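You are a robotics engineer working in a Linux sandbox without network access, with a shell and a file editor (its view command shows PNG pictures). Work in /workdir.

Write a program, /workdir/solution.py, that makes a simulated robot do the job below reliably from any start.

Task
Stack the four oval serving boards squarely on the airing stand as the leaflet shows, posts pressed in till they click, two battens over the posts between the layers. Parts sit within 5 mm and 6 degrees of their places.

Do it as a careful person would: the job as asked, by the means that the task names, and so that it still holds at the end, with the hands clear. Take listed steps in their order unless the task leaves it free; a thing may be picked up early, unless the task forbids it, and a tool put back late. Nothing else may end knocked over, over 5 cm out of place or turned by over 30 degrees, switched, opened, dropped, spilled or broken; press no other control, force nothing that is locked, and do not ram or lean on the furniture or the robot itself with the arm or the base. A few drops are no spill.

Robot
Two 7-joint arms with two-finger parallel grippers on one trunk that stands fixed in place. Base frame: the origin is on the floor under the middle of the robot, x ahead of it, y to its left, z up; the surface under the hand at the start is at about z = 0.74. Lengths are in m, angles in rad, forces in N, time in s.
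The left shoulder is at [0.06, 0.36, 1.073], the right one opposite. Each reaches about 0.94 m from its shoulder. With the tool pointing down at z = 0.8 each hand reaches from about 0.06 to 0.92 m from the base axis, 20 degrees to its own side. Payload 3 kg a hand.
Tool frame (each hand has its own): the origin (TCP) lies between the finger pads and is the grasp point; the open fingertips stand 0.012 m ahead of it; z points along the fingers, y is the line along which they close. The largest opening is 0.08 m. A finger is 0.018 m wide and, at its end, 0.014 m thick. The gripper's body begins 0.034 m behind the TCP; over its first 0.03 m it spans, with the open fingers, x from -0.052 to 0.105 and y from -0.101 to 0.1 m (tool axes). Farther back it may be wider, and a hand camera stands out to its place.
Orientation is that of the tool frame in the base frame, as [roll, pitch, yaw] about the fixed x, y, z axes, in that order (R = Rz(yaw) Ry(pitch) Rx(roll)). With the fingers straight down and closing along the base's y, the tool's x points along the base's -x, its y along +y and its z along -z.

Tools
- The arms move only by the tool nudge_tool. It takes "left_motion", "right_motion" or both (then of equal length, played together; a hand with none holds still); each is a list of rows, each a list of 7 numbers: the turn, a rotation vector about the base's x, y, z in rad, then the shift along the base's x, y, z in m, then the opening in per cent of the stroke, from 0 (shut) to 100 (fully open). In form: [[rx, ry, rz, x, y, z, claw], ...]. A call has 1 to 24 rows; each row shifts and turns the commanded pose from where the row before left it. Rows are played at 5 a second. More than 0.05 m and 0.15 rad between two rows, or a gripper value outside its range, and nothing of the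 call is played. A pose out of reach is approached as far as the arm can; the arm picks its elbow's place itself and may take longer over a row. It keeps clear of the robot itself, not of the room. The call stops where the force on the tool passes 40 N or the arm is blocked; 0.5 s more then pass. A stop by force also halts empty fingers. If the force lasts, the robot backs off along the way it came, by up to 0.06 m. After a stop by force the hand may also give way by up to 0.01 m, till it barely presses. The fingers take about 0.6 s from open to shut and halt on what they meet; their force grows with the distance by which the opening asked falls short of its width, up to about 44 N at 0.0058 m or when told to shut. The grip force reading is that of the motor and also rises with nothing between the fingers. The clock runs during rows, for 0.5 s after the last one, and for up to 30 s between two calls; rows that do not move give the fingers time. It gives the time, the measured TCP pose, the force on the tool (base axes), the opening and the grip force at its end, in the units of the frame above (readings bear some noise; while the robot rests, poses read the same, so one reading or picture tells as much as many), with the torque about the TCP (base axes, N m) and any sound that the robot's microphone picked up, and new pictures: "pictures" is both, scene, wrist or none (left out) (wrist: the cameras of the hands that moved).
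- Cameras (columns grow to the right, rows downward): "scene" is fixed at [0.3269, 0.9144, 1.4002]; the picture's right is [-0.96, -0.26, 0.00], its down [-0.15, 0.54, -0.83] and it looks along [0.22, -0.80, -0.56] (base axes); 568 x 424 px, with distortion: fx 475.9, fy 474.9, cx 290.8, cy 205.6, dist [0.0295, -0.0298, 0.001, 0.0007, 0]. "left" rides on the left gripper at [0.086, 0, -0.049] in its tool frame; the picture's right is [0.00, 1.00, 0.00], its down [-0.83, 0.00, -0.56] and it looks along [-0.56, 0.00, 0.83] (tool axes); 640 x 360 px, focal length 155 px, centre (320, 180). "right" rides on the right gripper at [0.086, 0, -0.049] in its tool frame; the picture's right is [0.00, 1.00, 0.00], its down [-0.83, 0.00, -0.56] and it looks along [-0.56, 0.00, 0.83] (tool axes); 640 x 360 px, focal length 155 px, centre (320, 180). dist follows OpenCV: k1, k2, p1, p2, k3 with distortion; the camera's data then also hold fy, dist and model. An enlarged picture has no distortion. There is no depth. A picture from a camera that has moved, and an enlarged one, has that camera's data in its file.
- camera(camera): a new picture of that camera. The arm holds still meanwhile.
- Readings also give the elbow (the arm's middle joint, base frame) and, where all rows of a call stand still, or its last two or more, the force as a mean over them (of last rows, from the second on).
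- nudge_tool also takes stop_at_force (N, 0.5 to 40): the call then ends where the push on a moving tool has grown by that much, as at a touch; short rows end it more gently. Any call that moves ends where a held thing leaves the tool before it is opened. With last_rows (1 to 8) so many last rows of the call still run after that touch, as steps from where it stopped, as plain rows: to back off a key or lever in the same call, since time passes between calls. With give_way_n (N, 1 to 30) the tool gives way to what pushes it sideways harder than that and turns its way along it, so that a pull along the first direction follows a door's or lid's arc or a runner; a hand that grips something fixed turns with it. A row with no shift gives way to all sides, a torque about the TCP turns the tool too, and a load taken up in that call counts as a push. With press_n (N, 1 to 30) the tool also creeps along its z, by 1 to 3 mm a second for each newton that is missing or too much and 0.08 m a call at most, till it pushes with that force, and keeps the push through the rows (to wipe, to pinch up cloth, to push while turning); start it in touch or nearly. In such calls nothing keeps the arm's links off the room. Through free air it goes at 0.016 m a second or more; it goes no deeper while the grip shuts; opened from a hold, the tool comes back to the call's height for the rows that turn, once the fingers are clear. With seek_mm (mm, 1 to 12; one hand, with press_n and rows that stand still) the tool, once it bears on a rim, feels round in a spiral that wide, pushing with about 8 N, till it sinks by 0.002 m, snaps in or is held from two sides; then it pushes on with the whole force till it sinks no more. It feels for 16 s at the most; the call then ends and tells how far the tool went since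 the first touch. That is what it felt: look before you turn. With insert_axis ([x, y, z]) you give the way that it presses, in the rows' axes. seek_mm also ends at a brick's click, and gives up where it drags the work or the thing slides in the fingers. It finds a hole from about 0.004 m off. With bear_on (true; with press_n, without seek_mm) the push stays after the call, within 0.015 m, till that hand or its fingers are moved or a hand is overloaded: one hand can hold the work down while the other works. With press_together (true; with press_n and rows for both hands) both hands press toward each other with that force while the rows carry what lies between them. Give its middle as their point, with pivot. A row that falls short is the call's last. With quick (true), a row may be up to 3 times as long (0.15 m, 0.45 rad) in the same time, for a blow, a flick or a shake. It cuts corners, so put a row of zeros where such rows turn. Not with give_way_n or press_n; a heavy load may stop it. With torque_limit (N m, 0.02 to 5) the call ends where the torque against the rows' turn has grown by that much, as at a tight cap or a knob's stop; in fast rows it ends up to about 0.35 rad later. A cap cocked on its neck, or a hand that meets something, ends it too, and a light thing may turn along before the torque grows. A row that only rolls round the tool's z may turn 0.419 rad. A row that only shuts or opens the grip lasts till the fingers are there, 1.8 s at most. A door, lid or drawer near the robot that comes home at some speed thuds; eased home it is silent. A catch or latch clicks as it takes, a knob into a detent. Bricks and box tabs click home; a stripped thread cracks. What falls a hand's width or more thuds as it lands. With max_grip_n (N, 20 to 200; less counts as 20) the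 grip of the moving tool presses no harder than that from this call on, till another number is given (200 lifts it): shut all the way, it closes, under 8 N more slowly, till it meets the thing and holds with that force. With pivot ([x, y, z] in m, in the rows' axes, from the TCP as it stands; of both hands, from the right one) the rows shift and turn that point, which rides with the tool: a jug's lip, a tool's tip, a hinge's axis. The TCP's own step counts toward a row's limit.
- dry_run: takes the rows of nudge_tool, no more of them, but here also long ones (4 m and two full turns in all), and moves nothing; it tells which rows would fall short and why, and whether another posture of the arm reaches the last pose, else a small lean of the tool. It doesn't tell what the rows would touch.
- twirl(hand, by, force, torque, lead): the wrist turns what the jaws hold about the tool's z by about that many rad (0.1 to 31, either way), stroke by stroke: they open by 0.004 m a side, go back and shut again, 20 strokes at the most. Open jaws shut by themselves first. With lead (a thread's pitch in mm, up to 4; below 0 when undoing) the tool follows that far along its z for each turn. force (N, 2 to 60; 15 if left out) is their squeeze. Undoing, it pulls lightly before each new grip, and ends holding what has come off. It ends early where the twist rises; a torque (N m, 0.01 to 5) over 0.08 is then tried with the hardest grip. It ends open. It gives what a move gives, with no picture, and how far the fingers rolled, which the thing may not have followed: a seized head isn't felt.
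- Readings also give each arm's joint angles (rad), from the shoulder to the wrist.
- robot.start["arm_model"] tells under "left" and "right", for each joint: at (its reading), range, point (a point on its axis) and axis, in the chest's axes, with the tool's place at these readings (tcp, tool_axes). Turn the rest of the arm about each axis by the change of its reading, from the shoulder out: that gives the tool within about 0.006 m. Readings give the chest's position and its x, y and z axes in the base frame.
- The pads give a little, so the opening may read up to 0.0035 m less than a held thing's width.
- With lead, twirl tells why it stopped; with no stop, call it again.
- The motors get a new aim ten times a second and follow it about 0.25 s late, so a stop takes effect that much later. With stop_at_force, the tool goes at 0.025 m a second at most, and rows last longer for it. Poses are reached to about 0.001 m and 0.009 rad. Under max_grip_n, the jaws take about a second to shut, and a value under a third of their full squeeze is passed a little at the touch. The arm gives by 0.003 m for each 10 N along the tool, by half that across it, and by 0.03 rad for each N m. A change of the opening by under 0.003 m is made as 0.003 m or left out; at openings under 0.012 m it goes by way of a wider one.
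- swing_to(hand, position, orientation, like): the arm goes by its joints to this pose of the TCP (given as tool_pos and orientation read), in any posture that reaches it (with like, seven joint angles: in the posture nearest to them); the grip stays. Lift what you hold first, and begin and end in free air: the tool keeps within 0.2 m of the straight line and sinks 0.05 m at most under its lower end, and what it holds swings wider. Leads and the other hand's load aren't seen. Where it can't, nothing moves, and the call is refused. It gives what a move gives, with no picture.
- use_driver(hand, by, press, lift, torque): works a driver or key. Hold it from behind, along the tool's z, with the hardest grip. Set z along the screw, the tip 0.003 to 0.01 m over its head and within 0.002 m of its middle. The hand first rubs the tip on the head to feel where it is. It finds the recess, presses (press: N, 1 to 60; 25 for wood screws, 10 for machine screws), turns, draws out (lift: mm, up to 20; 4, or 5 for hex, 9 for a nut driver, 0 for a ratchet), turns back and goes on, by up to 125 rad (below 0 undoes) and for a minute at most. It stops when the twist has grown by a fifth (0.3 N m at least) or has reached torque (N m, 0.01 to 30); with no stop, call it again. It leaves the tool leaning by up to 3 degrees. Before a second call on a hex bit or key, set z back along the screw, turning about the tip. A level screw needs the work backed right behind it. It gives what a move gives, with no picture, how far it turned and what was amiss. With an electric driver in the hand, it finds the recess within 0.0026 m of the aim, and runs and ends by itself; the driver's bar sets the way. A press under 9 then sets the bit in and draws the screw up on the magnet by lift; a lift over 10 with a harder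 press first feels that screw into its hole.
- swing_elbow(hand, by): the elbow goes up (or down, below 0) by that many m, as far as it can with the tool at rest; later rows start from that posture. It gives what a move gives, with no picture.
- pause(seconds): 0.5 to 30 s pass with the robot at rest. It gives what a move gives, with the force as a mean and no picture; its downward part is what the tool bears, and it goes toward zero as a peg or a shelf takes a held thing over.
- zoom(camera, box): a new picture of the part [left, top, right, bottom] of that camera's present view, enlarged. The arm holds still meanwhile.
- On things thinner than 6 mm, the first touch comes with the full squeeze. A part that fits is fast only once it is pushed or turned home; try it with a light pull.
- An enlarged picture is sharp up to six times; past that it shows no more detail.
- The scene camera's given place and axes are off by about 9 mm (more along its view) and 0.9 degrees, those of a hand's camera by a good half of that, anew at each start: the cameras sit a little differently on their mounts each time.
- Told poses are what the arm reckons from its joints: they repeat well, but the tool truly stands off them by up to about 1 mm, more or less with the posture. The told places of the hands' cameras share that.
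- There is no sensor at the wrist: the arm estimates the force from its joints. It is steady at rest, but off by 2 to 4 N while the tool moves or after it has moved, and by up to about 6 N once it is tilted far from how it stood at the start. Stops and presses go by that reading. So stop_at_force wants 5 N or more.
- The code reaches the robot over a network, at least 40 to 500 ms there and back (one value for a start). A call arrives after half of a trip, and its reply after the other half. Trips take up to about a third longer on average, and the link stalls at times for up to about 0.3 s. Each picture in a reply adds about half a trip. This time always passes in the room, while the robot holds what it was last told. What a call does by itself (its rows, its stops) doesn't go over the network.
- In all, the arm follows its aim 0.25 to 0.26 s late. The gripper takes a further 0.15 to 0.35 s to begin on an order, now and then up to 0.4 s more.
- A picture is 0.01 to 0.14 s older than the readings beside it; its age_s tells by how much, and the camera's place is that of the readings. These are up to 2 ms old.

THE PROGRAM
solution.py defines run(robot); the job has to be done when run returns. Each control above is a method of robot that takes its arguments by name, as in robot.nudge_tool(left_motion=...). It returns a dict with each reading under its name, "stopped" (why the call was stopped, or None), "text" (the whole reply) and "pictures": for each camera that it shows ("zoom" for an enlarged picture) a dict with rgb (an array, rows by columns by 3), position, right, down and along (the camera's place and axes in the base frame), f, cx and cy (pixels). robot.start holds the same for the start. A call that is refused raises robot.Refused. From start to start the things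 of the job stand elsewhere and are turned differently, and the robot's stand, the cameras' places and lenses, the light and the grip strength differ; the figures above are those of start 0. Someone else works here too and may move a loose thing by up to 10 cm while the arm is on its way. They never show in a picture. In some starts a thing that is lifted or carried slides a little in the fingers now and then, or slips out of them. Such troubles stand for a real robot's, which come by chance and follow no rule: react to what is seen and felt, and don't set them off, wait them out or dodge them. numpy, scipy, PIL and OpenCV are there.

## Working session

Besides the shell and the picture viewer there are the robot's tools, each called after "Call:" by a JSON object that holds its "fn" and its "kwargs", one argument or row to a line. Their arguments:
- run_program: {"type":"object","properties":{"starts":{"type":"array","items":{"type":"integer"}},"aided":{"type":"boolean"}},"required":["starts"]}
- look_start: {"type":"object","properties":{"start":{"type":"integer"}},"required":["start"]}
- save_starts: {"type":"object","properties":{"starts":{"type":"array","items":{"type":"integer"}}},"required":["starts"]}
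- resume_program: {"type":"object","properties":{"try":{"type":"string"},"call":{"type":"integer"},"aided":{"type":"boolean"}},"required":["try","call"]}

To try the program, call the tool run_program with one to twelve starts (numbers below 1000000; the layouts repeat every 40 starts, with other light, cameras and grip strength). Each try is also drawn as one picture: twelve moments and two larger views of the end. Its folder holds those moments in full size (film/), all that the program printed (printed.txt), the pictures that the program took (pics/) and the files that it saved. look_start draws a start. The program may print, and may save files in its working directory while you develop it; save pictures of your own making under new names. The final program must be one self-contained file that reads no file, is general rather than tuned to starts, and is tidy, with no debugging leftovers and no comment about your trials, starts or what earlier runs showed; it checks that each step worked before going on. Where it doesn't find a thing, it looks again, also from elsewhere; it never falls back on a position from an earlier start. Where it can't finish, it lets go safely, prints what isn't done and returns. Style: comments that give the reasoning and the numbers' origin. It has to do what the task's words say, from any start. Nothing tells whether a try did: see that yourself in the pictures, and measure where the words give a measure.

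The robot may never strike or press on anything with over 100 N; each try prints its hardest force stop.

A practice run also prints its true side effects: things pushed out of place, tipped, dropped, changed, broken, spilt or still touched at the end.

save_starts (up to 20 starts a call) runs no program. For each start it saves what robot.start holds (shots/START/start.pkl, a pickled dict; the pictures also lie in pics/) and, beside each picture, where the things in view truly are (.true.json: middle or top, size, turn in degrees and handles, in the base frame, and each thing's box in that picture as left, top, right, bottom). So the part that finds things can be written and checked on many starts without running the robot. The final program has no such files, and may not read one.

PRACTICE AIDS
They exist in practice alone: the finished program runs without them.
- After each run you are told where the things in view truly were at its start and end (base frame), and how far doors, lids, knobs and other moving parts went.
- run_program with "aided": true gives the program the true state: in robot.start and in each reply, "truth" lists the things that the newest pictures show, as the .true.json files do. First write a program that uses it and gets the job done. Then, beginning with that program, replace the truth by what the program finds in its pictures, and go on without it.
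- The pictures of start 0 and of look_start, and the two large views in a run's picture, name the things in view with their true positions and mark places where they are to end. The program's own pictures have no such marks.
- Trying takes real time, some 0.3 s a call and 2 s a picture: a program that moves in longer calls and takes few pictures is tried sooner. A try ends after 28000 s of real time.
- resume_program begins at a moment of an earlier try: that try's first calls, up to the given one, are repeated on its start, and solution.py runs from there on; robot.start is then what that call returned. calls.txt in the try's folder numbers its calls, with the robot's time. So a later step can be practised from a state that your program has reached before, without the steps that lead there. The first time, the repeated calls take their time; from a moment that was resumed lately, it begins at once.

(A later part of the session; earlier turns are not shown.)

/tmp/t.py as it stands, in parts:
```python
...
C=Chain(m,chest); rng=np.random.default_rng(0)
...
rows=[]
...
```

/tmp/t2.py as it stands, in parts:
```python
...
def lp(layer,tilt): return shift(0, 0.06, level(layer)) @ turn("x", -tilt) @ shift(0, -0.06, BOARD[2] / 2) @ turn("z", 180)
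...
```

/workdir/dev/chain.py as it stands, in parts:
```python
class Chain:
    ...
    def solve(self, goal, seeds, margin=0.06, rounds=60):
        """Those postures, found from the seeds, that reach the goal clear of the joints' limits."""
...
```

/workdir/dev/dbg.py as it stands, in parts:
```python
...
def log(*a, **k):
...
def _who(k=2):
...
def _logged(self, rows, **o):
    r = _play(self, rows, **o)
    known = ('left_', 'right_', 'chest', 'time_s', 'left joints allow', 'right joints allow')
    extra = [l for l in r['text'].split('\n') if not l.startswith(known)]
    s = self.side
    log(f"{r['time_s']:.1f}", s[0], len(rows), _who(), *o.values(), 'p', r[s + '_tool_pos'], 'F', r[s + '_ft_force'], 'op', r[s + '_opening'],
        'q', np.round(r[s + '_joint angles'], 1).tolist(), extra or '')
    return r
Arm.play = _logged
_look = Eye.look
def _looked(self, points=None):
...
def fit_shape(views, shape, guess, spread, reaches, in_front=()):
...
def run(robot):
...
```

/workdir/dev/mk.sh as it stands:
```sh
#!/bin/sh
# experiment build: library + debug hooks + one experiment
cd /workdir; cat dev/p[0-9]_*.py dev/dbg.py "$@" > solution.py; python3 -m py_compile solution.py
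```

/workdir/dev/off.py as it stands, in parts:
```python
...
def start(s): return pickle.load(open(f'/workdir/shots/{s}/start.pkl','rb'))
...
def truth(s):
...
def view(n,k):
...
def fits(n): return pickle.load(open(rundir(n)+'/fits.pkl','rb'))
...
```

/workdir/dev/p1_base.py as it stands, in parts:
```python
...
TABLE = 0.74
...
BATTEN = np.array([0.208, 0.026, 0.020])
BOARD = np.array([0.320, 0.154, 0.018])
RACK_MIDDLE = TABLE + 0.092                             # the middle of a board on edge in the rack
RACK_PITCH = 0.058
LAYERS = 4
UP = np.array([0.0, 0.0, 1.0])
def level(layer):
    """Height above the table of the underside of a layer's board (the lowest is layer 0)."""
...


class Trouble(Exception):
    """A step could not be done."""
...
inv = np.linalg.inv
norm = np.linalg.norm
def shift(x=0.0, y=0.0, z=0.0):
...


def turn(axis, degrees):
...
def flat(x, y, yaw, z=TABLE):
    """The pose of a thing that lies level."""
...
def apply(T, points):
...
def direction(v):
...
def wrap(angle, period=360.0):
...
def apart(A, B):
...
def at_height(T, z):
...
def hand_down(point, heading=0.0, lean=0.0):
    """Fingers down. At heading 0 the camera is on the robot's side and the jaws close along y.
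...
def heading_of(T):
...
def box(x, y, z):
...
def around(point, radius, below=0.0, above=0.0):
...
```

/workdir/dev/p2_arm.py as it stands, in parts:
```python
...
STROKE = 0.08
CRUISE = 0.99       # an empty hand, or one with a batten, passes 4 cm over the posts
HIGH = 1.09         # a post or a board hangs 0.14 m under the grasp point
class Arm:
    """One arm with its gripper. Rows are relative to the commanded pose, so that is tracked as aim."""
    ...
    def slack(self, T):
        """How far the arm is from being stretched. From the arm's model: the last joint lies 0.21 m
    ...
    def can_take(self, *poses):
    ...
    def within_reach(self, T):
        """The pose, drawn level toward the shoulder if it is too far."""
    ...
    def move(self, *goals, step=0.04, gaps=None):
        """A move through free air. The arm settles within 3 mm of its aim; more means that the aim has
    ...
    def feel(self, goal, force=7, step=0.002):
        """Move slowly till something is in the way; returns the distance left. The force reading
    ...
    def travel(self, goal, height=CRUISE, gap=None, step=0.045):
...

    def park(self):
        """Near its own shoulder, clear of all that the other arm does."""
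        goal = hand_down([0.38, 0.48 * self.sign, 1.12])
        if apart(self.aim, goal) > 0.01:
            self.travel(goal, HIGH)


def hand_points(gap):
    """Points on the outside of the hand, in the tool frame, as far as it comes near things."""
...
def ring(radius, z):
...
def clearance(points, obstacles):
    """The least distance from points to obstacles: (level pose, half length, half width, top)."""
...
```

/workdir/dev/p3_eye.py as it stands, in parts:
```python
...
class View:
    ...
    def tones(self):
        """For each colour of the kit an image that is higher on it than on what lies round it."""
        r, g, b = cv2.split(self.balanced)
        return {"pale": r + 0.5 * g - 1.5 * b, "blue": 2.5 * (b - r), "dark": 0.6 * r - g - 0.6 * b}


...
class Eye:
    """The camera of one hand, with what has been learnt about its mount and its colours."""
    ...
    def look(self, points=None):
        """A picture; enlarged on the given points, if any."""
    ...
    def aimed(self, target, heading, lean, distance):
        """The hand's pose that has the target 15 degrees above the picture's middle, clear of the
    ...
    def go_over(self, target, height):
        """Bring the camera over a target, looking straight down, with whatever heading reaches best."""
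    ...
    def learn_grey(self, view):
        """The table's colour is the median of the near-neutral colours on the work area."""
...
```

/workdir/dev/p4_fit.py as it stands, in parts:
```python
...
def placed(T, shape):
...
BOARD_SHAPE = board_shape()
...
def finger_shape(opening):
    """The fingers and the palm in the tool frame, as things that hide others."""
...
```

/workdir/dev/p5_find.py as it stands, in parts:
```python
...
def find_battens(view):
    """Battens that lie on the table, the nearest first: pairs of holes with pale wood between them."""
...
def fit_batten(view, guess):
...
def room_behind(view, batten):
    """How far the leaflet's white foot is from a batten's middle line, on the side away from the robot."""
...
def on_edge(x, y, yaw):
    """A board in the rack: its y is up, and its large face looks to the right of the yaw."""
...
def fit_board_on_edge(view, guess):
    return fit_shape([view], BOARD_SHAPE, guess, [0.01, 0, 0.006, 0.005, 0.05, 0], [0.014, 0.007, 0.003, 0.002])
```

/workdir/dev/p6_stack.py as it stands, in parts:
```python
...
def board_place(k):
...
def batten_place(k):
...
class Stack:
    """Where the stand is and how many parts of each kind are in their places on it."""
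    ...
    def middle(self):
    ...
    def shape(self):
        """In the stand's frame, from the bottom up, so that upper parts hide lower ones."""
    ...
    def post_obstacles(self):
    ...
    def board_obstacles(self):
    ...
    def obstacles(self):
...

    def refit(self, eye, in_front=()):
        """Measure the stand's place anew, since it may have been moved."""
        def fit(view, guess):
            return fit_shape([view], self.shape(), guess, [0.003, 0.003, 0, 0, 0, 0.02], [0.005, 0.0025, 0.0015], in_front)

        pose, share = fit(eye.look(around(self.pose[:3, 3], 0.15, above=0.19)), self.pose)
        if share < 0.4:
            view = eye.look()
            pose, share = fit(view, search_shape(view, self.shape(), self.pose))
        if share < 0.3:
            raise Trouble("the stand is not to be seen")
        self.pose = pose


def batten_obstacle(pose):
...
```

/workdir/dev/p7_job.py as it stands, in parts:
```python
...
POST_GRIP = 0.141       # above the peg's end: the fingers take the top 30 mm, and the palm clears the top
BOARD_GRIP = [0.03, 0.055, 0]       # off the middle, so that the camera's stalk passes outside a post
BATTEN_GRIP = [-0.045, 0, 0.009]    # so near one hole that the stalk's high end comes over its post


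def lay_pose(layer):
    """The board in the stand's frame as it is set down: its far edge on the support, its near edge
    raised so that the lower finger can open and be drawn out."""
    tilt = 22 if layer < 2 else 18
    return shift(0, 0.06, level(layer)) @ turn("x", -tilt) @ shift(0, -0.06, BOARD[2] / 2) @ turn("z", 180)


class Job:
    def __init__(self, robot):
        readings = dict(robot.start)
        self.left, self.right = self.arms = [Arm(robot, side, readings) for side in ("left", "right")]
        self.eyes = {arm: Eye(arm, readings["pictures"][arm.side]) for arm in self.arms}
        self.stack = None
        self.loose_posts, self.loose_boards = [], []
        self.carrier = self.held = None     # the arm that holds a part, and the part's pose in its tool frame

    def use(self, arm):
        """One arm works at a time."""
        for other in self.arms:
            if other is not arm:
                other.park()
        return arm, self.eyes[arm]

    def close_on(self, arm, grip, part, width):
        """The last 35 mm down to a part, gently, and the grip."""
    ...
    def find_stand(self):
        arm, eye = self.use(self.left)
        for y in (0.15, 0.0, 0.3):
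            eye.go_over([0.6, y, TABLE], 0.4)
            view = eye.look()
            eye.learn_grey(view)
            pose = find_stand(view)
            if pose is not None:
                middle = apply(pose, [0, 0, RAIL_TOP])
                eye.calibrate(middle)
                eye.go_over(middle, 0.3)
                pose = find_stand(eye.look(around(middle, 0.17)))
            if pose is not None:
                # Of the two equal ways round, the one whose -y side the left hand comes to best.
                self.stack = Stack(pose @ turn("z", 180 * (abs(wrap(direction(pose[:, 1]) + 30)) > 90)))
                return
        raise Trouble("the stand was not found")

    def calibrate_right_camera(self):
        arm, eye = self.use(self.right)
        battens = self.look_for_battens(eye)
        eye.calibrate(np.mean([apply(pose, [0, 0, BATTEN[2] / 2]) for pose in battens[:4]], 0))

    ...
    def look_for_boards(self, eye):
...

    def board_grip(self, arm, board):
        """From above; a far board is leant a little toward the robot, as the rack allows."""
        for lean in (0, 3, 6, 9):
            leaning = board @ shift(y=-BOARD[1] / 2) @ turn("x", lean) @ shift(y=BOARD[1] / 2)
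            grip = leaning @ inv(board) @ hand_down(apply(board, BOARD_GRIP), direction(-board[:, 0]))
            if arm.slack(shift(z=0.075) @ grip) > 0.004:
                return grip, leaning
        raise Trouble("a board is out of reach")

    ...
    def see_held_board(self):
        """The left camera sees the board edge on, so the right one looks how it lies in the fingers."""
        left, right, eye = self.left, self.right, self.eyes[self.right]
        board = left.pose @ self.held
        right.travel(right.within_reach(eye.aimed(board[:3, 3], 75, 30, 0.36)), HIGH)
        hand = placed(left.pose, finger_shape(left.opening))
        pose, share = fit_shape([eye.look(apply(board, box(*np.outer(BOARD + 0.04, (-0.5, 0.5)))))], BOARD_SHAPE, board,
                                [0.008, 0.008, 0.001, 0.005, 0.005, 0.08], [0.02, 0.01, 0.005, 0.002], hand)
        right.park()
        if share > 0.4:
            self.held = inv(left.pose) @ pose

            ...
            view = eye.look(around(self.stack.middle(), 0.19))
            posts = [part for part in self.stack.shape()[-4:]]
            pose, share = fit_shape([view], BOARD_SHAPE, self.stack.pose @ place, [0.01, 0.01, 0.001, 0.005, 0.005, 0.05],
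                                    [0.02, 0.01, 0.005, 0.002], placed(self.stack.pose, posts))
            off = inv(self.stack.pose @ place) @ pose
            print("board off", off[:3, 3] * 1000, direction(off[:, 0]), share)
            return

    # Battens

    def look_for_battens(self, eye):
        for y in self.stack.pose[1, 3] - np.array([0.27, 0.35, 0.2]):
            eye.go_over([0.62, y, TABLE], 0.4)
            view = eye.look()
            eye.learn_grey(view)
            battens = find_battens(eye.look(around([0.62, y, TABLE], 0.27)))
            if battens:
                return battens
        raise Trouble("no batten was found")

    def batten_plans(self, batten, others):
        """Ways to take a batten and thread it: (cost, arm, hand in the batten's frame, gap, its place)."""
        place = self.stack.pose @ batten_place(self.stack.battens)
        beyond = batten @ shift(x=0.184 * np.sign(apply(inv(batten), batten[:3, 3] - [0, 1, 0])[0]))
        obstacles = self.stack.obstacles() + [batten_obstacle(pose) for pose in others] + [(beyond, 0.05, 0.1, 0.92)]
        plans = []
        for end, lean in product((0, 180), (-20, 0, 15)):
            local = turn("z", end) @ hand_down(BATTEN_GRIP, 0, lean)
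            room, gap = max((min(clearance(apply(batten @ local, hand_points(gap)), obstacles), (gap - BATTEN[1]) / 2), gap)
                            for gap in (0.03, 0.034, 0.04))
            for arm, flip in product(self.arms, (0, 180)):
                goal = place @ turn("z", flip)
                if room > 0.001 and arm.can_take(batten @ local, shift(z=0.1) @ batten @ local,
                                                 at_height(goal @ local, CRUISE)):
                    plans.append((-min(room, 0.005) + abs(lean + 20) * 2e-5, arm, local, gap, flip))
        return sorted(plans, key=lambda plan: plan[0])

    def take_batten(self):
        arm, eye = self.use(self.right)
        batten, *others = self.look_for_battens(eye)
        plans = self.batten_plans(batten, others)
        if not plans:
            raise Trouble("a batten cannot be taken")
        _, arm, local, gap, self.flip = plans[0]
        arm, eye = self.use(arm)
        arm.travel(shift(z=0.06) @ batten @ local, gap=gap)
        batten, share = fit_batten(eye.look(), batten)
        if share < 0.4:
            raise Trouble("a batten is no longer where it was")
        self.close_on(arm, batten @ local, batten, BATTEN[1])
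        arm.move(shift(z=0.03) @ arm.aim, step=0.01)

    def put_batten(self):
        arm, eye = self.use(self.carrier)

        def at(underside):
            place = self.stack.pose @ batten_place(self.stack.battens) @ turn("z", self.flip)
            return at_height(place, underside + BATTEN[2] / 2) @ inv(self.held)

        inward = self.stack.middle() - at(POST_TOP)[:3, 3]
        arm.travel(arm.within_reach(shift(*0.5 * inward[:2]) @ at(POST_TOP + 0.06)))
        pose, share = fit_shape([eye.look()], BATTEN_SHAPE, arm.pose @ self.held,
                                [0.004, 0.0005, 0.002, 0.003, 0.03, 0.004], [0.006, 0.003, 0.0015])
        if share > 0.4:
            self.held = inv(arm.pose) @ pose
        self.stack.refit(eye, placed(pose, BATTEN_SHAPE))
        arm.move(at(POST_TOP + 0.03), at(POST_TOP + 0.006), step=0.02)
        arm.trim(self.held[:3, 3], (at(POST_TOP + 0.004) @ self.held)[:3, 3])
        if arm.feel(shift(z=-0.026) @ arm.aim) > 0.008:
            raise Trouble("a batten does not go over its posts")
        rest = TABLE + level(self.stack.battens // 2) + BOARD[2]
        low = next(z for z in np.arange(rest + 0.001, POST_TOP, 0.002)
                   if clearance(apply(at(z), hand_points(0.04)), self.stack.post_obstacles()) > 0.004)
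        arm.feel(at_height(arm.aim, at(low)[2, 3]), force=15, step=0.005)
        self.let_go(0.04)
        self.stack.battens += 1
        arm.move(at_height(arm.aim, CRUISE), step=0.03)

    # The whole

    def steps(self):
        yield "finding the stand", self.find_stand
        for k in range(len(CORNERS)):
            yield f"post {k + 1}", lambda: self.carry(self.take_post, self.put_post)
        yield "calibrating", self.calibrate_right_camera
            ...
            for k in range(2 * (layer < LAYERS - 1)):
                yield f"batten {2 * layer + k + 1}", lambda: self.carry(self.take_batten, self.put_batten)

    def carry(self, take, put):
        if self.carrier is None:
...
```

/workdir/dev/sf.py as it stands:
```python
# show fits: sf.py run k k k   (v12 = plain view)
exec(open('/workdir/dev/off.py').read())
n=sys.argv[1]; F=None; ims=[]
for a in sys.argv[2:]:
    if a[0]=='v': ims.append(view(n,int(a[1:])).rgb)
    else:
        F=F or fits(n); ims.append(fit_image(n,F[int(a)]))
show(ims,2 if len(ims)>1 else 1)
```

```bash
cd /workdir && cat > /tmp/t3.py <<'E'
exec(open('/tmp/t2.py').read().split("# rim")[0])
def near(goal,like):
    q=np.array(like,float)
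    for _ in range(5):
        r=C.solve(goal,[q+(np.array(like)-q)*.7],rounds=100,margin=.03)
        if not len(r): return None
        q=r[0]
    return q
def heldof2(side,off,dep,lean): return inv(hand_down(apply(B,[side*off,dep,0]),90*side,lean))@B
rim=np.vstack([p for p,_ in BOARD_SHAPE])
wrist=np.vstack([ring(.065,z) for z in np.linspace(-.15,-.28,8)])
def report(s,st,side,off,lean,tilt=22,hi=1.05):
    h=heldof2(side,off,.06,lean)
    goal=st@lp(0,tilt)@inv(h); w=goal[:3,3]-.21*goal[:3,2]
    rel=wrap(direction(goal[:,2])-direction(w[:2]-[.06,.36]))
    like=np.array([.5,.3,0,2.3,-2,.9,-1.8] if rel>0 else [.3,.4,0,2.2,1.8,1,-1.])+[0,0,0,0,0,0,np.pi*(side>0)]
    bs=truth(s)['oval serving board']; bs=sorted(bs,key=lambda b:b['centre'][0])
    obs=[(flat(*b['centre'][:2],b['yaw']),a,.009,z) for b in bs[1:] for a,z in ((.112,.909),(.146,.892),(.16,.86))]+[(flat(*b['centre'][:2],b['yaw']),.085,.04,.815) for b in bs]
    back=shift(*-.06*st[:3,1])@goal
    k=Stack(st); k.posts=4
    c=min(clearance(apply(shift(z=z)@goal,hand_points(.018)),k.obstacles()[1:]) for z in np.arange(0,.2,.005))
    print(s,side,off,lean,'rel',int(rel),'posts',int(c*1000),'rack',[int(1000*clearance(apply(T,np.vstack([hand_points(.08),wrist])),obs)) for T in (goal,back)],[None if q is None else q.round(1).tolist() for q in (near(T,like) for T in (goal,at_height(goal,hi)))])
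if __name__=='__main__':
  for rel0,s,st,_,_ in rows[:2]:
    for side,off,lean in ((1,.03,0),(1,.03,-15),(1,.03,-25),(1,.04,-35),(-1,.03,0),(-1,-.045,15)): report(s,st,side,off,lean)
  for rel0,s,st,_,_ in rows[2:10]+rows[12:40:8]+rows[-1:]: report(s,st,1,.026,-20)
E
python3 /tmp/t3.py
```

```text
1 1 0.03 0 rel -93 posts 13 rack [-8, -8] [None, None]
1 1 0.03 -15 rel -77 posts 21 rack [-8, -8] [None, None]
1 1 0.03 -25 rel -66 posts 24 rack [-8, -8] [[0.3, 0.7, -0.0, 1.9, 1.8, 1.0, 2.0], None]
1 1 0.04 -35 rel -53 posts 22 rack [-1, -8] [[0.3, 0.7, -0.0, 1.9, 2.1, 1.0, 1.8], None]
1 -1 0.03 0 rel -94 posts 13 rack [-8, -8] [[0.2, 0.7, -0.1, 1.9, 1.4, 1.3, -1.0], [0.2, 0.3, -0.1, 2.0, 1.3, 1.4, -0.7]]
1 -1 -0.045 15 rel -77 posts -4 rack [-8, -8] [[0.3, 0.8, -0.0, 1.8, 1.6, 1.1, -1.0], [0.3, 0.4, -0.0, 1.9, 1.4, 1.1, -0.7]]
28 1 0.03 0 rel -75 posts 13 rack [-7, -8] [None, None]
28 1 0.03 -15 rel -56 posts 21 rack [7, -2] [[0.2, 0.5, -0.1, 2.2, 2.1, 1.0, 1.9], None]
28 1 0.03 -25 rel -43 posts 24 rack [40, 9] [[0.2, 0.5, -0.1, 2.2, 2.3, 1.0, 1.7], None]
28 1 0.04 -35 rel -29 posts 22 rack [45, 14] [[0.2, 0.5, -0.1, 2.2, 2.6, 0.9, 1.6], [0.3, 0.0, -0.1, 2.3, 2.4, 0.6, 1.9]]
28 -1 0.03 0 rel -73 posts 13 rack [5, -2] [[0.2, 0.5, -0.1, 2.3, 1.8, 1.1, -1.2], [0.2, -0.0, -0.1, 2.4, 1.6, 1.0, -0.7]]
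28 -1 -0.045 15 rel -56 posts -4 rack [0, -7] [[0.2, 0.6, -0.1, 2.1, 2.1, 1.0, -1.2], [0.2, 0.1, -0.1, 2.2, 1.8, 0.8, -0.8]]
24 1 0.026 -20 rel 35 posts 20 rack [67, 62] [[0.5, 0.4, -0.1, 2.5, -2.5, 1.0, 1.3], [0.5, -0.2, -0.1, 2.6, -2.3, 0.6, 0.8]]
2 1 0.026 -20 rel 36 posts 20 rack [179, 208] [[0.5, 0.4, -0.1, 2.5, -2.5, 1.0, 1.3], [0.4, -0.2, -0.1, 2.6, -2.2, 0.6, 0.8]]
10 1 0.026 -20 rel 35 posts 20 rack [173, 204] [[0.6, 0.4, 0.0, 2.4, -2.5, 1.0, 1.2], [0.5, -0.1, -0.0, 2.5, -2.2, 0.6, 0.8]]
12 1 0.026 -20 rel 36 posts 20 rack [197, 215] [[0.6, 0.4, -0.0, 2.4, -2.5, 1.0, 1.3], [0.5, -0.1, -0.0, 2.5, -2.2, 0.6, 0.8]]
33 1 0.026 -20 rel 35 posts 20 rack [139, 156] [[0.5, 0.4, -0.1, 2.4, -2.5, 0.9, 1.3], [0.4, -0.1, -0.1, 2.4, -2.2, 0.6, 0.8]]
4 1 0.026 -20 rel 38 posts 20 rack [187, 222] [[0.6, 0.3, -0.0, 2.6, -2.5, 1.0, 1.3], [0.5, -0.3, -0.0, 2.7, -2.2, 0.6, 0.8]]
25 1 0.026 -20 rel 41 posts 20 rack [97, 115] [[0.6, 0.4, -0.0, 2.5, -2.4, 1.0, 1.3], [0.5, -0.2, -0.0, 2.6, -2.1, 0.6, 0.7]]
34 1 0.026 -20 rel 44 posts 20 rack [69, 107] [[0.6, 0.4, -0.0, 2.5, -2.4, 1.0, 1.2], [0.5, -0.2, -0.0, 2.6, -2.1, 0.7, 0.7]]
19 1 0.026 -20 rel 53 posts 20 rack [176, 221] [[0.6, 0.4, -0.0, 2.4, -2.2, 1.0, 1.2], [0.5, -0.1, -0.0, 2.5, -1.9, 0.8, 0.6]]
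27 1 0.026 -20 rel 60 posts 20 rack [126, 162] [[0.6, 0.5, -0.0, 2.3, -2.0, 1.0, 1.1], [0.5, -0.1, -0.0, 2.4, -1.8, 0.9, 0.6]]
30 1 0.026 -20 rel 67 posts 20 rack [137, 156] [[0.7, 0.5, 0.1, 2.3, -1.9, 1.1, 1.1], [0.6, -0.0, 0.1, 2.4, -1.7, 1.0, 0.6]]
3 1 0.026 -20 rel 73 posts 20 rack [276, 319] [[0.7, 0.5, 0.1, 2.3, -1.8, 1.1, 1.0], [0.6, -0.0, 0.1, 2.4, -1.6, 1.0, 0.6]]
15 1 0.026 -20 rel 96 posts 20 rack [166, 197] [[0.7, 0.6, 0.1, 2.1, -1.4, 1.3, 1.0], [0.7, 0.1, 0.2, 2.2, -1.3, 1.4, 0.6]]
```

```bash
cd /workdir && cat > /tmp/t4.py <<'E'
src=open('/tmp/t3.py').read().split("if __name__")[0]; exec(src)
A=Arm(None,'left',start(0))
for rel0,s,st,_,_ in rows[:2]:
    st=st@turn('z',180)
    bt=[batten_obstacle(flat(*b['centre'][:2],b['yaw']+90,.75)) for b in truth(s)['spacer batten']]
    for off,lean in ((.026,-20),(.03,-25),(.035,-30),(.04,-35)):
      report(s,st,-1,off,lean)
      h=heldof2(-1,off,.06,lean)
      for tilt in (22,25):
        goal=st@lp(0,tilt)@inv(h); 
        print('     tilt',tilt,'slack',[round(A.slack(T),3) for T in (goal,shift(*-.07*st[:3,1])@goal,at_height(goal,1.05),at_height(shift(*-.07*st[:3,1])@goal,1.05))],'battens',[int(1000*clearance(apply(shift(*-d*st[:3,1])@goal,hand_points(.08)),bt)) for d in (0,.02,.04,.06)],'low',apply(goal,hand_points(.08))[:,2].min().round(4))
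E
python3 /tmp/t4.py
```

```text
1 -1 0.026 -20 rel 105 posts 20 rack [210, 269] [[0.8, 1.0, 0.1, 1.3, -1.2, 1.6, -2.2], [0.8, 0.7, 0.1, 1.4, -1.2, 1.7, -2.4]]
     tilt 22 slack [np.float64(0.072), np.float64(0.027), np.float64(0.086), np.float64(0.04)] battens [17, 14, 6, 0] low 0.7507
     tilt 25 slack [np.float64(0.079), np.float64(0.035), np.float64(0.09), np.float64(0.044)] battens [27, 21, 14, 9] low 0.7594
1 -1 0.03 -25 rel 100 posts 24 rack [210, 269] [[0.8, 1.0, 0.1, 1.4, -1.3, 1.5, -2.2], [0.8, 0.6, 0.1, 1.5, -1.3, 1.6, -2.4]]
     tilt 22 slack [np.float64(0.086), np.float64(0.042), np.float64(0.102), np.float64(0.057)] battens [18, 13, 6, 0] low 0.7494
     tilt 25 slack [np.float64(0.094), np.float64(0.05), np.float64(0.106), np.float64(0.061)] battens [27, 22, 14, 7] low 0.7579
1 -1 0.035 -30 rel 95 posts 24 rack [210, 270] [[0.7, 1.0, 0.1, 1.4, -1.4, 1.4, -2.1], [0.7, 0.6, 0.1, 1.5, -1.3, 1.5, -2.4]]
     tilt 22 slack [np.float64(0.099), np.float64(0.056), np.float64(0.118), np.float64(0.072)] battens [20, 11, 6, 2] low 0.748
     tilt 25 slack [np.float64(0.106), np.float64(0.063), np.float64(0.121), np.float64(0.076)] battens [28, 22, 13, 6] low 0.7563
1 -1 0.04 -35 rel 89 posts 22 rack [211, 270] [[0.7, 0.9, 0.1, 1.5, -1.5, 1.4, -2.1], [0.7, 0.5, 0.1, 1.6, -1.4, 1.4, -2.3]]
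     tilt 22 slack [np.float64(0.111), np.float64(0.069), np.float64(0.132), np.float64(0.088)] battens [22, 10, 8, 0] low 0.7466
     tilt 25 slack [np.float64(0.118), np.float64(0.076), np.float64(0.136), np.float64(0.091)] battens [29, 21, 13, 5] low 0.7547
28 -1 0.026 -20 rel 123 posts 20 rack [236, 292] [[0.6, 1.2, 0.1, 1.0, -1.0, 1.8, -2.2], [0.6, 0.8, 0.0, 1.1, -1.0, 2.0, -2.4]]
     tilt 22 slack [np.float64(0.033), np.float64(-0.026), np.float64(0.043), np.float64(-0.017)] battens [14, 5, 1, -6] low 0.7507
     tilt 25 slack [np.float64(0.043), np.float64(-0.016), np.float64(0.049), np.float64(-0.011)] battens [25, 12, 9, 0] low 0.7594
28 -1 0.03 -25 rel 118 posts 24 rack [235, 290] [[0.6, 1.1, 0.1, 1.2, -1.0, 1.7, -2.1], [0.6, 0.8, 0.1, 1.2, -1.0, 1.9, -2.4]]
     tilt 22 slack [np.float64(0.048), np.float64(-0.011), np.float64(0.06), np.float64(-0.0)] battens [13, 6, 2, -4] low 0.7494
     tilt 25 slack [np.float64(0.057), np.float64(-0.002), np.float64(0.066), np.float64(0.006)] battens [24, 13, 8, -2] low 0.7579
28 -1 0.035 -30 rel 113 posts 24 rack [232, 288] [[0.6, 1.1, 0.1, 1.2, -1.1, 1.7, -2.1], [0.6, 0.7, 0.1, 1.3, -1.1, 1.8, -2.3]]
     tilt 22 slack [np.float64(0.062), np.float64(0.003), np.float64(0.076), np.float64(0.016)] battens [11, 8, 1, -3] low 0.748
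     tilt 25 slack [np.float64(0.071), np.float64(0.012), np.float64(0.082), np.float64(0.022)] battens [23, 14, 6, -1] low 0.7563
28 -1 0.04 -35 rel 108 posts 22 rack [230, 286] [[0.6, 1.0, 0.1, 1.3, -1.2, 1.6, -2.1], [0.6, 0.7, 0.1, 1.4, -1.2, 1.7, -2.3]]
     tilt 22 slack [np.float64(0.076), np.float64(0.017), np.float64(0.093), np.float64(0.033)] battens [10, 10, 1, -4] low 0.7466
     tilt 25 slack [np.float64(0.085), np.float64(0.026), np.float64(0.098), np.float64(0.038)] battens [21, 15, 3, 2] low 0.7547
```

```bash
cd /workdir
python3 - <<'E'
p='dev/p2_arm.py'; s=open(p).read()
s=s.replace('''    def park(self):
        """Near its own shoulder, clear of all that the other arm does."""
        goal = hand_down([0.38, 0.48 * self.sign, 1.12])
        if apart(self.aim, goal) > 0.01:
            self.travel(goal, HIGH)
''','''    def rise(self, height):
        self.move(self.within_reach(at_height(self.aim, max(height, self.aim[2, 3]))))

    def swing(self, goal, posture):
        """Go by the joints, to the posture nearest the given one."""
        try:
            reply = self.robot.swing_to(hand=self.side, position=goal[:3, 3].tolist(), like=posture,
                                        orientation=Rotation.from_matrix(goal[:3, :3]).as_euler("xyz").tolist())
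        except self.robot.Refused:
            raise Trouble(f"the {self.side} arm finds no way to a pose") from None
        self.readings.update(reply)
        self.aim = self.pose if reply["stopped"] else goal
        if reply["stopped"]:
            raise Trouble(f"the {self.side} arm was stopped in a swing")

    def park(self):
        """Near its own shoulder, clear of all that the other arm does. This also brings the elbow
        back up, which wanders inward over many straight moves."""
        goal = hand_down([0.38, 0.48 * self.sign, 1.12])
        if apart(self.aim, goal) > 0.01:
            if self.aim[2, 3] < CRUISE - 0.005:
                self.move(at_height(self.aim, CRUISE))
            self.rise(HIGH)
            self.swing(goal, [-0.3, -0.7, 0, 2.6, 0, 1.3, -0.3])
''')
open(p,'w').write(s)
p='dev/p3_eye.py'; s=open(p).read()
s=s.replace('''        return {"pale": r + 0.5 * g - 1.5 * b, "blue"''','''        redder = np.maximum(0.68 * r - g, 0)        # than pale wood, as the boards are
        return {"pale": r + 0.5 * g - 1.5 * b - 4 * redder, "blue"''')
open(p,'w').write(s)
p='dev/p5_find.py'; s=open(p).read()
s=s.replace("[0.01, 0, 0.006, 0.005, 0.05, 0], [0.014, 0.007, 0.003, 0.002])","[0.03, 0, 0.006, 0.005, 0.05, 0], [0.03, 0.03, 0.014, 0.007, 0.003, 0.002])")
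open(p,'w').write(s)
E
cat > /tmp/t5.py <<'E'
exec(open('/workdir/dev/off.py').read())
F=fits(14)
for k,true in ((33,(.496,.423)),(53,(.553,.411))):
    f=F[k]; v=view(14,f['views'][0])
    for dx in (-.03,-.015,0,.015,.03):
        g=on_edge(*true,-99)@shift(x=dx,z=.005); p,sh=fit_board_on_edge(v,g); print(k,dx,(inv(on_edge(*true,-101))@p)[:3,3]*1000,round(sh,2))
for k in (43,44,51,52,36,37,38,39,17,23,15):
    f=F[k]; p,sh=fit_shape([view(14,i) for i in f['views']],f['shape'],f['guess'],f['spread'],f['reaches'],f['in_front']); d=inv(f['guess'])@p
    print(k,round(f['share'],2),round(sh,2),d[:3,3]*1000,Rotation.from_matrix(d[:3,:3]).as_rotvec(degrees=True).round(1))
E
python3 /tmp/t5.py; python3 dev/sf.py 14 v35 v36 38 39
```

```text
33 -0.03 [-1.6346  0.     -0.0139] 0.72
33 -0.015 [-1.3006  0.     -0.0072] 0.72
33 0 [-0.9148  0.     -0.0032] 0.73
33 0.015 [-0.5228  0.     -0.0023] 0.73
33 0.03 [0.6406 0.     0.0442] 0.72
53 -0.03 [-2.7291  0.      0.4682] 0.81
53 -0.015 [-1.3501  0.      0.4792] 0.81
53 0 [-1.1251  0.      0.4593] 0.8
53 0.015 [1.6777 0.     0.5221] 0.83
53 0.03 [7.8607 0.     0.5397] 0.81
43 0.6 0.92 [ 0.0414 -0.0092  0.9748] [-0.   1.3  0.2]
44 0.55 0.51 [1.5019 2.6008 0.    ] [0.  0.  0.8]
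51 0.66 0.86 [0.758  0.5662 0.2726] [-0.   1.8  0.5]
52 0.47 0.47 [-0.6404 -1.2741  0.    ] [ 0.   0.  -0.1]
36 0.66 0.68 [-0.5333 -0.7622  0.    ] [ 0.   0.  -0.2]
37 0.93 0.93 [-0.6979  0.1202  0.    ] [0.  0.  0.7]
38 0.57 0.57 [ 0.017 -0.33   0.   ] [ 0.   0.  -0.1]
39 0.47 0.47 [-0.1102  0.6803  0.    ] [0.  0.  0.6]
17 0.92 0.92 [-1.0216  0.4329 -0.1609] [ 0.3 -0.6 -0. ]
23 0.61 0.61 [-0.0291  0.4056  0.2789] [-0.1  0.1 -0. ]
15 0.87 0.87 [ 1.5689 -0.287   0.    ] [0. 0. 0.]
```

View /tmp/a.png

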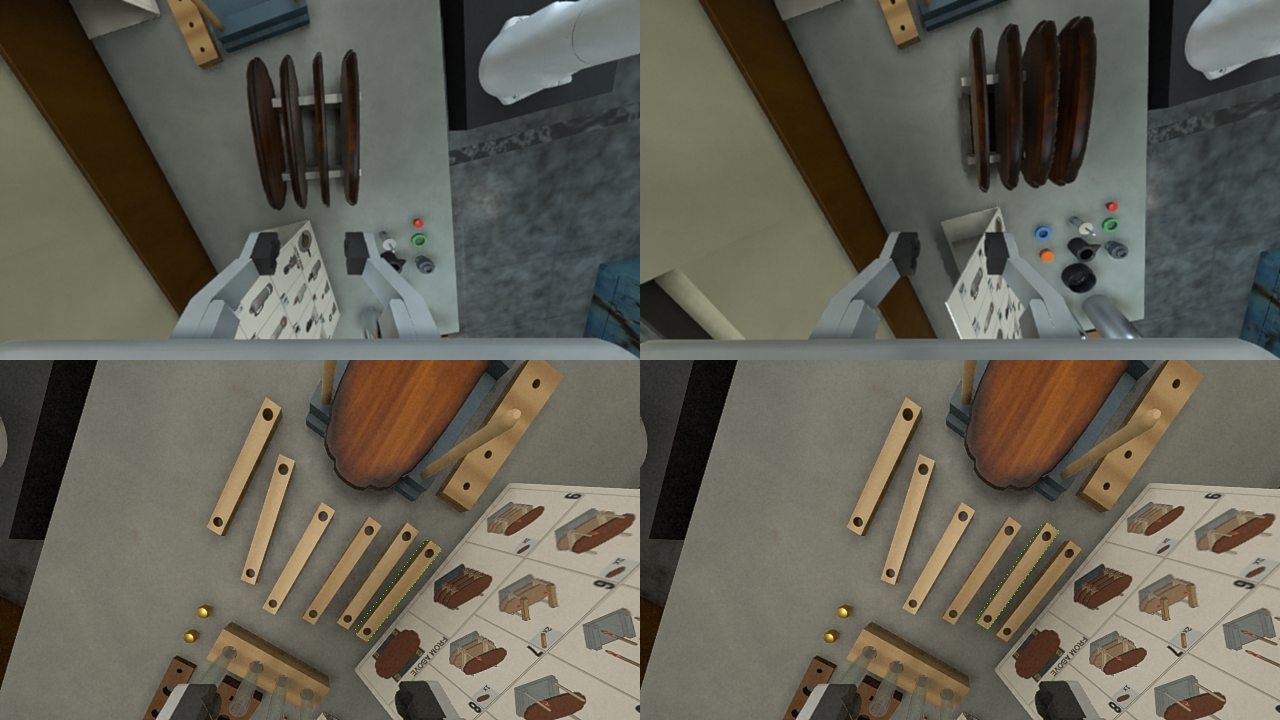

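```bash
cd /workdir && python3 - <<'E'
p='dev/p5_find.py'; s=open(p).read()
s=s.replace("""                if share > 0.4:
                    battens.append(pose)""","""                if share > 0.3:
                    battens.append(pose)""")
s=s.replace("[0.03, 0.03, 0.014, 0.007, 0.003, 0.002]","[0.03, 0.03, 0.03, 0.014, 0.014, 0.007, 0.003, 0.002]")
open(p,'w').write(s)
p='dev/p6_stack.py'; s=open(p).read()
s+='''

def rack_obstacles(boards):
    return [(pose @ turn("x", -90), half, BOARD[2] / 2, RACK_MIDDLE + top)
            for pose in boards for half, top in ((0.112, 0.077), (0.146, 0.06), (0.16, 0.03))]
'''
open(p,'w').write(s)

p='dev/p7_job.py'; s=open(p).read()
a=s.index('BOARD_GRIP ='); b=s.index('class Job')
s=s[:a]+'''BATTEN_GRIP = [-0.045, 0, 0.009]    # so near one hole that the stalk's high end comes over its post
LAY_TILT = 22


def lay_pose(layer):
    """The board in the stand's frame as it is set down: its far edge on the support, its near edge
    raised so that the lower finger can open and be drawn out."""
    return shift(0, 0.06, level(layer)) @ turn("x", -LAY_TILT) @ shift(0, -0.06, BOARD[2] / 2) @ turn("z", 180)


'''+s[b:]
s=s.replace("wrap(direction(pose[:, 1]) + 30)","wrap(direction(pose[:, 1]) - 40)")
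a=s.index('    def board_grip'); b=s.index('    # Battens')
s=s[:a]+'''    def from_right(self):
        return direction(self.stack.pose[:, 1]) > 45

    def board_grip(self, arm, board):
        """The hand's pose and the board's once it is gripped. A far board is leant a little toward
        the robot, as the rack allows."""
        end, lean = (-1, -25) if self.from_right() else (1, -20)
        local = inv(board) @ hand_down(apply(board, [0.028 * end, 0.06, 0]), direction(-end * board[:, 0]), lean)
        for tip in (0, 3, 6, 9):
            leaning = board @ shift(y=-BOARD[1] / 2) @ turn("x", tip) @ shift(y=BOARD[1] / 2)
            if arm.slack(shift(z=0.075) @ leaning @ local) > 0.004:
                return leaning @ local, leaning
        raise Trouble("a board is out of reach")

    def take_board(self):
        arm, eye = self.use(self.left)
        board, self.loose_boards = (self.loose_boards or self.look_for_boards(eye))[0], []
        heading = heading_of(self.board_grip(arm, board)[0])
        arm.travel(arm.within_reach(eye.aimed(board[:3, 3], heading, -19, 0.26)), gap=0.036)
        board, share = fit_board_on_edge(eye.look(), board)
        if share < 0.3:
            raise Trouble("a board is no longer where it was")
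        self.loose_boards = [board @ shift(z=-k * RACK_PITCH) for k in range(LAYERS - self.stack.boards)]
        grip, board = self.board_grip(arm, board)
        arm.move(shift(z=0.075) @ grip)
        self.close_on(arm, grip, board, BOARD[2])
        self.loose_boards.pop(0)
        arm.move(shift(z=0.075) @ grip, step=0.015)
        self.see_own()

    def see_own(self):
        arm, eye = self.left, self.eyes[self.left]
        return fit_shape([eye.look()], BOARD_SHAPE, arm.pose @ self.held, [0.008, 0.008, 0.001, 0.005, 0.005, 0.08], [0.01, 0.005, 0.0025, 0.0015])

    def put_board(self):
        arm, eye = self.use(self.left)

        def goal():
            return self.stack.pose @ lay_pose(self.stack.boards) @ inv(self.held)

        # The large face looks at the robot in the rack; a turn of the forearm brings it up.
        if arm.aim[2, 2] < -0.7:
            arm.rise(HIGH)
            arm.move(shift(*([0.55, 0.36, 1.17] - arm.aim[:3, 3])) @ arm.aim, step=0.03)
            arm.swing(at_height(goal(), 1.17), [0.6, -0.1, 0, 2.2, -1.7, 0.9, -2.4 if self.from_right() else 0.6])
        arm.move(at_height(goal(), 1.02), step=0.03)
        self.see_own()
        if not self.from_right():
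            self.see_held_board()
        arm.move(at_height(goal(), 1.01), step=0.02)
        if arm.feel(shift(z=-0.005) @ goal(), step=0.005) > 0.012:
            raise Trouble("a board does not go down between the posts")
        arm.run([arm.aim] * 6, 0.01, gaps=[0.02, 0.03, 0.04, 0.05, 0.065, STROKE])
        self.carrier = self.held = None
        self.stack.boards += 1
        back = -arm.aim[:3, 2] * [1, 1, 0] / np.cos(np.radians(LAY_TILT))
        arm.feel(shift(*0.04 * back) @ arm.aim, force=10, step=0.004)
        out = shift(*0.03 * back + 0.015 * UP) @ arm.aim
        arm.move(out, step=0.01)
        arm.move(at_height(out, 1.12))
        arm.park()

    def see_held_board(self):
        """The left camera sees the board edge on, so the right one looks how it lies in the fingers."""
        left, right, eye = self.left, self.right, self.eyes[self.right]
        board = left.pose @ self.held
        right.travel(right.within_reach(eye.aimed(board[:3, 3], 90, 30, 0.38)), HIGH)
        hand = placed(left.pose, finger_shape(left.opening))
        pose, share = fit_shape([eye.look(apply(board, box(*np.outer(BOARD + 0.04, (-0.5, 0.5)))))], BOARD_SHAPE, board,
                                [0.008, 0.008, 0.001, 0.005, 0.005, 0.08], [0.02, 0.01, 0.005, 0.002], hand)
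        right.park()
        if share > 0.4:
            self.held = inv(left.pose) @ pose

    def square_board(self):
        """Measure how the top board lies and push it by its rim till it is well within 5 mm."""
        for _ in range(6):
            arm, eye = self.use(self.left)
            eye.go_over(self.stack.middle(), 0.27)
            self.stack.refit(eye, top_board=False)
            place = self.stack.pose @ board_place(self.stack.boards - 1)
            pose, share = fit_shape([eye.look(around(self.stack.middle(), 0.19))], BOARD_SHAPE, place,
                                    [0.01, 0.01, 0.001, 0.005, 0.005, 0.05], [0.02, 0.01, 0.005, 0.002],
                                    placed(self.stack.pose, self.stack.shape()[-4:]))
            x, y = (inv(place) @ pose)[:2, 3]
            if share < 0.5:
                raise Trouble("a board does not lie flat between the posts")
            if np.hypot(x, y) < 0.003:
                return
            rim = [np.sign(x) * BOARD[0] / 2, 0, 0.008] if abs(x) > abs(y) else [0, np.sign(y) * BOARD[1] / 2, 0.008]
            self.push(apply(place, rim), max(abs(x), abs(y)))
        raise Trouble("a board cannot be set square")

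    def push(self, point, distance):
        """Push the top board's rim in to a point with the outside of a finger."""
        inward = (self.stack.pose[:3, 3] - point) * [1, 1, 0]
        inward /= norm(inward)
        options = []
        for (by, gap), lean in product(((0, 0), (180, 0), (90, 0), (-90, 0), (90, STROKE), (-90, STROKE)), (0, -20, 20)):
            T = hand_down(point, direction(inward) + by, lean)
            tips = apply(T, box((-0.009, 0.009), (-gap / 2 - 0.014, gap / 2 + 0.014), (0, 0.012)))
            options.append((shift(*-inward * ((tips - point) @ inward).max()) @ T, gap))
        arm, goal, gap = self.roomiest(options, self.stack.post_obstacles())
        start = shift(*-(distance + 0.006) * inward) @ goal
        arm.travel(shift(z=0.035) @ start, gap=gap)
        if arm.feel(start, step=0.003) < 0.003:
            arm.feel(goal, force=12)
            arm.move(start, step=0.01)
        arm.rise(CRUISE)

    def roomiest(self, options, obstacles):
        """Of some (pose, gap), the one that an arm reaches with most room round its hand; that arm is made ready."""
        obstacles = obstacles + rack_obstacles(self.loose_boards)
        rated = [(min(clearance(apply(T, hand_points(gap)), obstacles), 0.015), arm, T, gap)
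                 for arm in sorted(self.arms, key=lambda arm: arm is not self.working) for T, gap in options
                 if arm.can_take(T, at_height(T, CRUISE))]
        room, arm, T, gap = max(rated, key=lambda option: option[0], default=(0,) * 4)
        if room < 0.003:
            raise Trouble("there is no room for the hand")
        return self.use(arm)[0], T, gap

'''+s[b:]
s=s.replace('''                other.park()
        return''','''                other.park()
        self.working = arm
        return''').replace("        self.stack = None\n","        self.stack = self.working = None\n")
s=s.replace("obstacles = self.stack.obstacles() + [batten_obstacle(pose) for pose in others] + [(beyond, 0.05, 0.1, 0.92)]",
"obstacles = self.stack.obstacles() + [batten_obstacle(pose) for pose in others] + [(beyond, 0.05, 0.1, 0.92)]")
a=s.index('    def look_for_battens'); b=s.index('    def batten_plans')
s=s[:a]+'''    def look_for_battens(self, eye):
        for y in self.stack.pose[1, 3] - np.array([0.27, 0.35, 0.2]):
            eye.go_over([0.62, y, TABLE], 0.4)
            view = eye.look(around([0.62, y, TABLE], 0.27))
            eye.learn_grey(view)
            battens = find_battens(view)
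            if battens:
                return view, battens
        raise Trouble("no batten was found")

    def rake(self, batten):
        """Draw a batten toward the robot with the fingertips, away from the leaflet."""
        away = flat(*batten[:2, 3], wrap(direction(batten[:2, 1]), 180))
        arm, behind, gap = self.roomiest([(away @ hand_down([0.0255, 0, 0.0215], 0, lean), 0.04) for lean in (12, 20, 28)],
                                         self.stack.obstacles())
        arm.travel(shift(z=0.06) @ behind, gap=gap)
        pose, share = fit_batten(self.eyes[arm].look(), batten)
        if share < 0.3:
            raise Trouble("a batten is no longer where it was")
        behind = shift(*(pose - batten)[:3, 3]) @ behind
        arm.move(shift(z=0.03) @ behind)
        if arm.feel(behind, step=0.003) < 0.006:
            arm.feel(shift(*-0.058 * away[:3, 0]) @ arm.aim, force=10, step=0.005)
        arm.rise(CRUISE)

'''+s[b:]
s=s.replace("battens = self.look_for_battens(eye)\n        eye.cal","_, battens = self.look_for_battens(eye)\n        eye.cal")
s=s.replace('''        batten, *others = self.look_for_battens(eye)
''','''        view, (batten, *others) = self.look_for_battens(eye)
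        if room_behind(view, batten) < 0.076:
            self.rake(batten)
            arm, eye = self.use(self.right)
            view, (batten, *others) = self.look_for_battens(eye)
''')
s=s.replace('''        arm.move(shift(z=0.03) @ arm.aim, step=0.01)

    def put_batten''','''        # Its end may lie under the boards' overhang.
        for slide in (0, 0.01, -0.01, 0.02, -0.02, 0.03, -0.03):
            edge = apply(batten @ shift(x=slide), box(np.linspace(-0.104, 0.104, 27), (-0.013, 0, 0.013), (0,)))
            if clearance(edge, self.stack.board_obstacles()) > 0.004:
                break
        out = shift(*slide * batten[:3, 0] + 0.006 * UP) @ arm.aim
        arm.move(shift(z=0.006) @ arm.aim, out, shift(z=0.06) @ out, step=0.01)

    def put_batten''')
s=s.replace("hand_points(0.04)), self.stack.post_obstacles()) > 0.004)","hand_points(0.04)), self.stack.post_obstacles() + rack_obstacles(self.loose_boards)) > 0.004)")
s=s.replace('''    # The whole
''','''    def seat_batten(self):
        """A batten may stick as it slides down. The fingertips press on its middle and feel its height."""
        place = self.stack.pose @ batten_place(self.stack.battens - 1) @ shift(z=BATTEN[2] / 2 + 0.012)
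        arm, touch, gap = self.roomiest([(place @ hand_down([0, 0, 0], by, lean), 0) for lean in (0, 15) for by in (45, -45, 135, -135)],
                                        self.stack.post_obstacles())
        arm.travel(shift(z=0.035) @ touch, gap=gap)
        arm.feel(shift(z=-0.008) @ touch, force=10, step=0.003)
        high = arm.pose[2, 3] - touch[2, 3]
        print("batten high", round(high * 1000, 1))
        arm.rise(CRUISE)
        if abs(high) > 0.003:
            raise Trouble("a batten does not lie on its board")

    # The whole
''')
s=s.replace('''lambda: self.carry(self.take_batten, self.put_batten)
''','''lambda: self.carry(self.take_batten, self.put_batten)
                yield f"seating batten {2 * layer + k + 1}", self.seat_batten
''')
open(p,'w').write(s)
p='dev/p6_stack.py'; s=open(p).read()
s=s.replace("def refit(self, eye, in_front=()):","def refit(self, eye, in_front=(), top_board=True):")
s=s.replace('''        def fit(view, guess):
            return fit_shape([view], self.shape(), guess,''','''        shape = [(points, colour if top_board or colour != "dark" else None) for points, colour in self.shape()]

        def fit(view, guess):
            return fit_shape([view], shape, guess,''')
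open(p,'w').write(s)
p='dev/dbg.py'; s=open(p).read()
s=s.replace("_look = Eye.look","""_swing = Arm.swing
def _swung(self, goal, posture):
    try:
        _swing(self, goal, posture)
    finally:
        r = self.readings; s = self.side
        log(f"{r['time_s']:.1f}", s[0], 'SWING', _who(), 'p', r[s + '_tool_pos'], 'miss %.1f' % (apart(self.pose, goal) * 1000), 'op', r[s + '_opening'], 'q', np.round(r[s + '_joint angles'], 1).tolist(),
            [l for l in r['text'].split('\\n') if not l.startswith(('left_', 'right_', 'chest', 'time_s', 'left joints allow', 'right joints allow'))] or '')
Arm.swing = _swung
_look = Eye.look""")
s=s.replace("    s = self.side\n    log(","    extra = [l.replace(\"the force on the tool changed by as much as was asked; the commanded pose now lies on the row's line, as far along as the tool got\", 'touch') for l in extra]\n    s = self.side\n    log(")
open(p,'w').write(s)
E
sh dev/mk.sh
```

```text
(no output)
```

Call:
{"fn": "run_program", "kwargs": {
  "starts": [0]
}}

```text
start 0: the program ran to its end; ended at 718 s after 416 calls; force stops 0; side effects: none; picture: runs/015_start0/film.png
truly, at the start (base frame, m): airing stand middle [0.617, 0.043, 0.761], turned -89.0 degrees; oval serving board middle [0.496, 0.423, 0.832], turned -101.0 degrees; spacer batten middle [0.468, -0.18, 0.75], turned -179.0 degrees; spacer batten middle [0.538, -0.227, 0.75], turned -169.0 degrees; oval serving board middle [0.553, 0.411, 0.832], turned -101.0 degrees; spacer batten middle [0.613, -0.253, 0.75], turned -178.0 degrees; spacer batten middle [0.688, -0.23, 0.75], turned 180.0 degrees; oval serving board middle [0.61, 0.4, 0.832], turned -101.0 degrees; spacer batten middle [0.747, -0.203, 0.75], turned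 -180.0 degrees; spacer batten middle [0.796, -0.204, 0.75], turned 179.0 degrees; oval serving board middle [0.667, 0.388, 0.832], turned -101.0 degrees; corner post middle [0.77, 0.142, 0.826], turned 93.0 degrees; corner post middle [0.773, 0.092, 0.826], turned 93.0 degrees; corner post middle [0.775, 0.042, 0.826], turned 93.0 degrees; corner post middle [0.778, -0.008, 0.826], turned 93.0 degrees; glass tube middle [0.595, -0.455, 0.818], turned 90.0 degrees
truly, at the end (base frame, m): airing stand middle [0.618, 0.044, 0.761], turned -89.0 degrees; oval serving board middle [0.618, 0.043, 0.791], turned 91.0 degrees; spacer batten middle [0.617, 0.128, 0.81], turned -89.0 degrees; spacer batten middle [0.62, -0.041, 0.81], turned 91.0 degrees; oval serving board middle [0.62, 0.042, 0.829], turned 92.0 degrees; spacer batten middle [0.616, 0.13, 0.848], turned 91.0 degrees; spacer batten middle [0.618, -0.04, 0.848], turned 91.0 degrees; oval serving board middle [0.617, 0.042, 0.867], turned 92.0 degrees; spacer batten middle [0.616, 0.129, 0.886], turned -89.0 degrees; spacer batten middle [0.619, -0.041, 0.886], turned -89.0 degrees; oval serving board middle [0.62, 0.042, 0.905], turned 92.0 degrees; corner post middle [0.53, 0.128, 0.847], turned 82.0 degrees; corner post middle [0.532, -0.042, 0.847], turned 72.0 degrees; corner post middle [0.703, 0.13, 0.847], turned 97.0 degrees; corner post middle [0.705, -0.04, 0.847], turned 89.0 degrees; glass tube middle [0.595, -0.455, 0.818], turned 90.0 degrees
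the fingers met something on the way down
batten high 0.1
batten high 0.3
batten high 0.5
batten high 0.5
batten high 0.5
batten high 0.5
```

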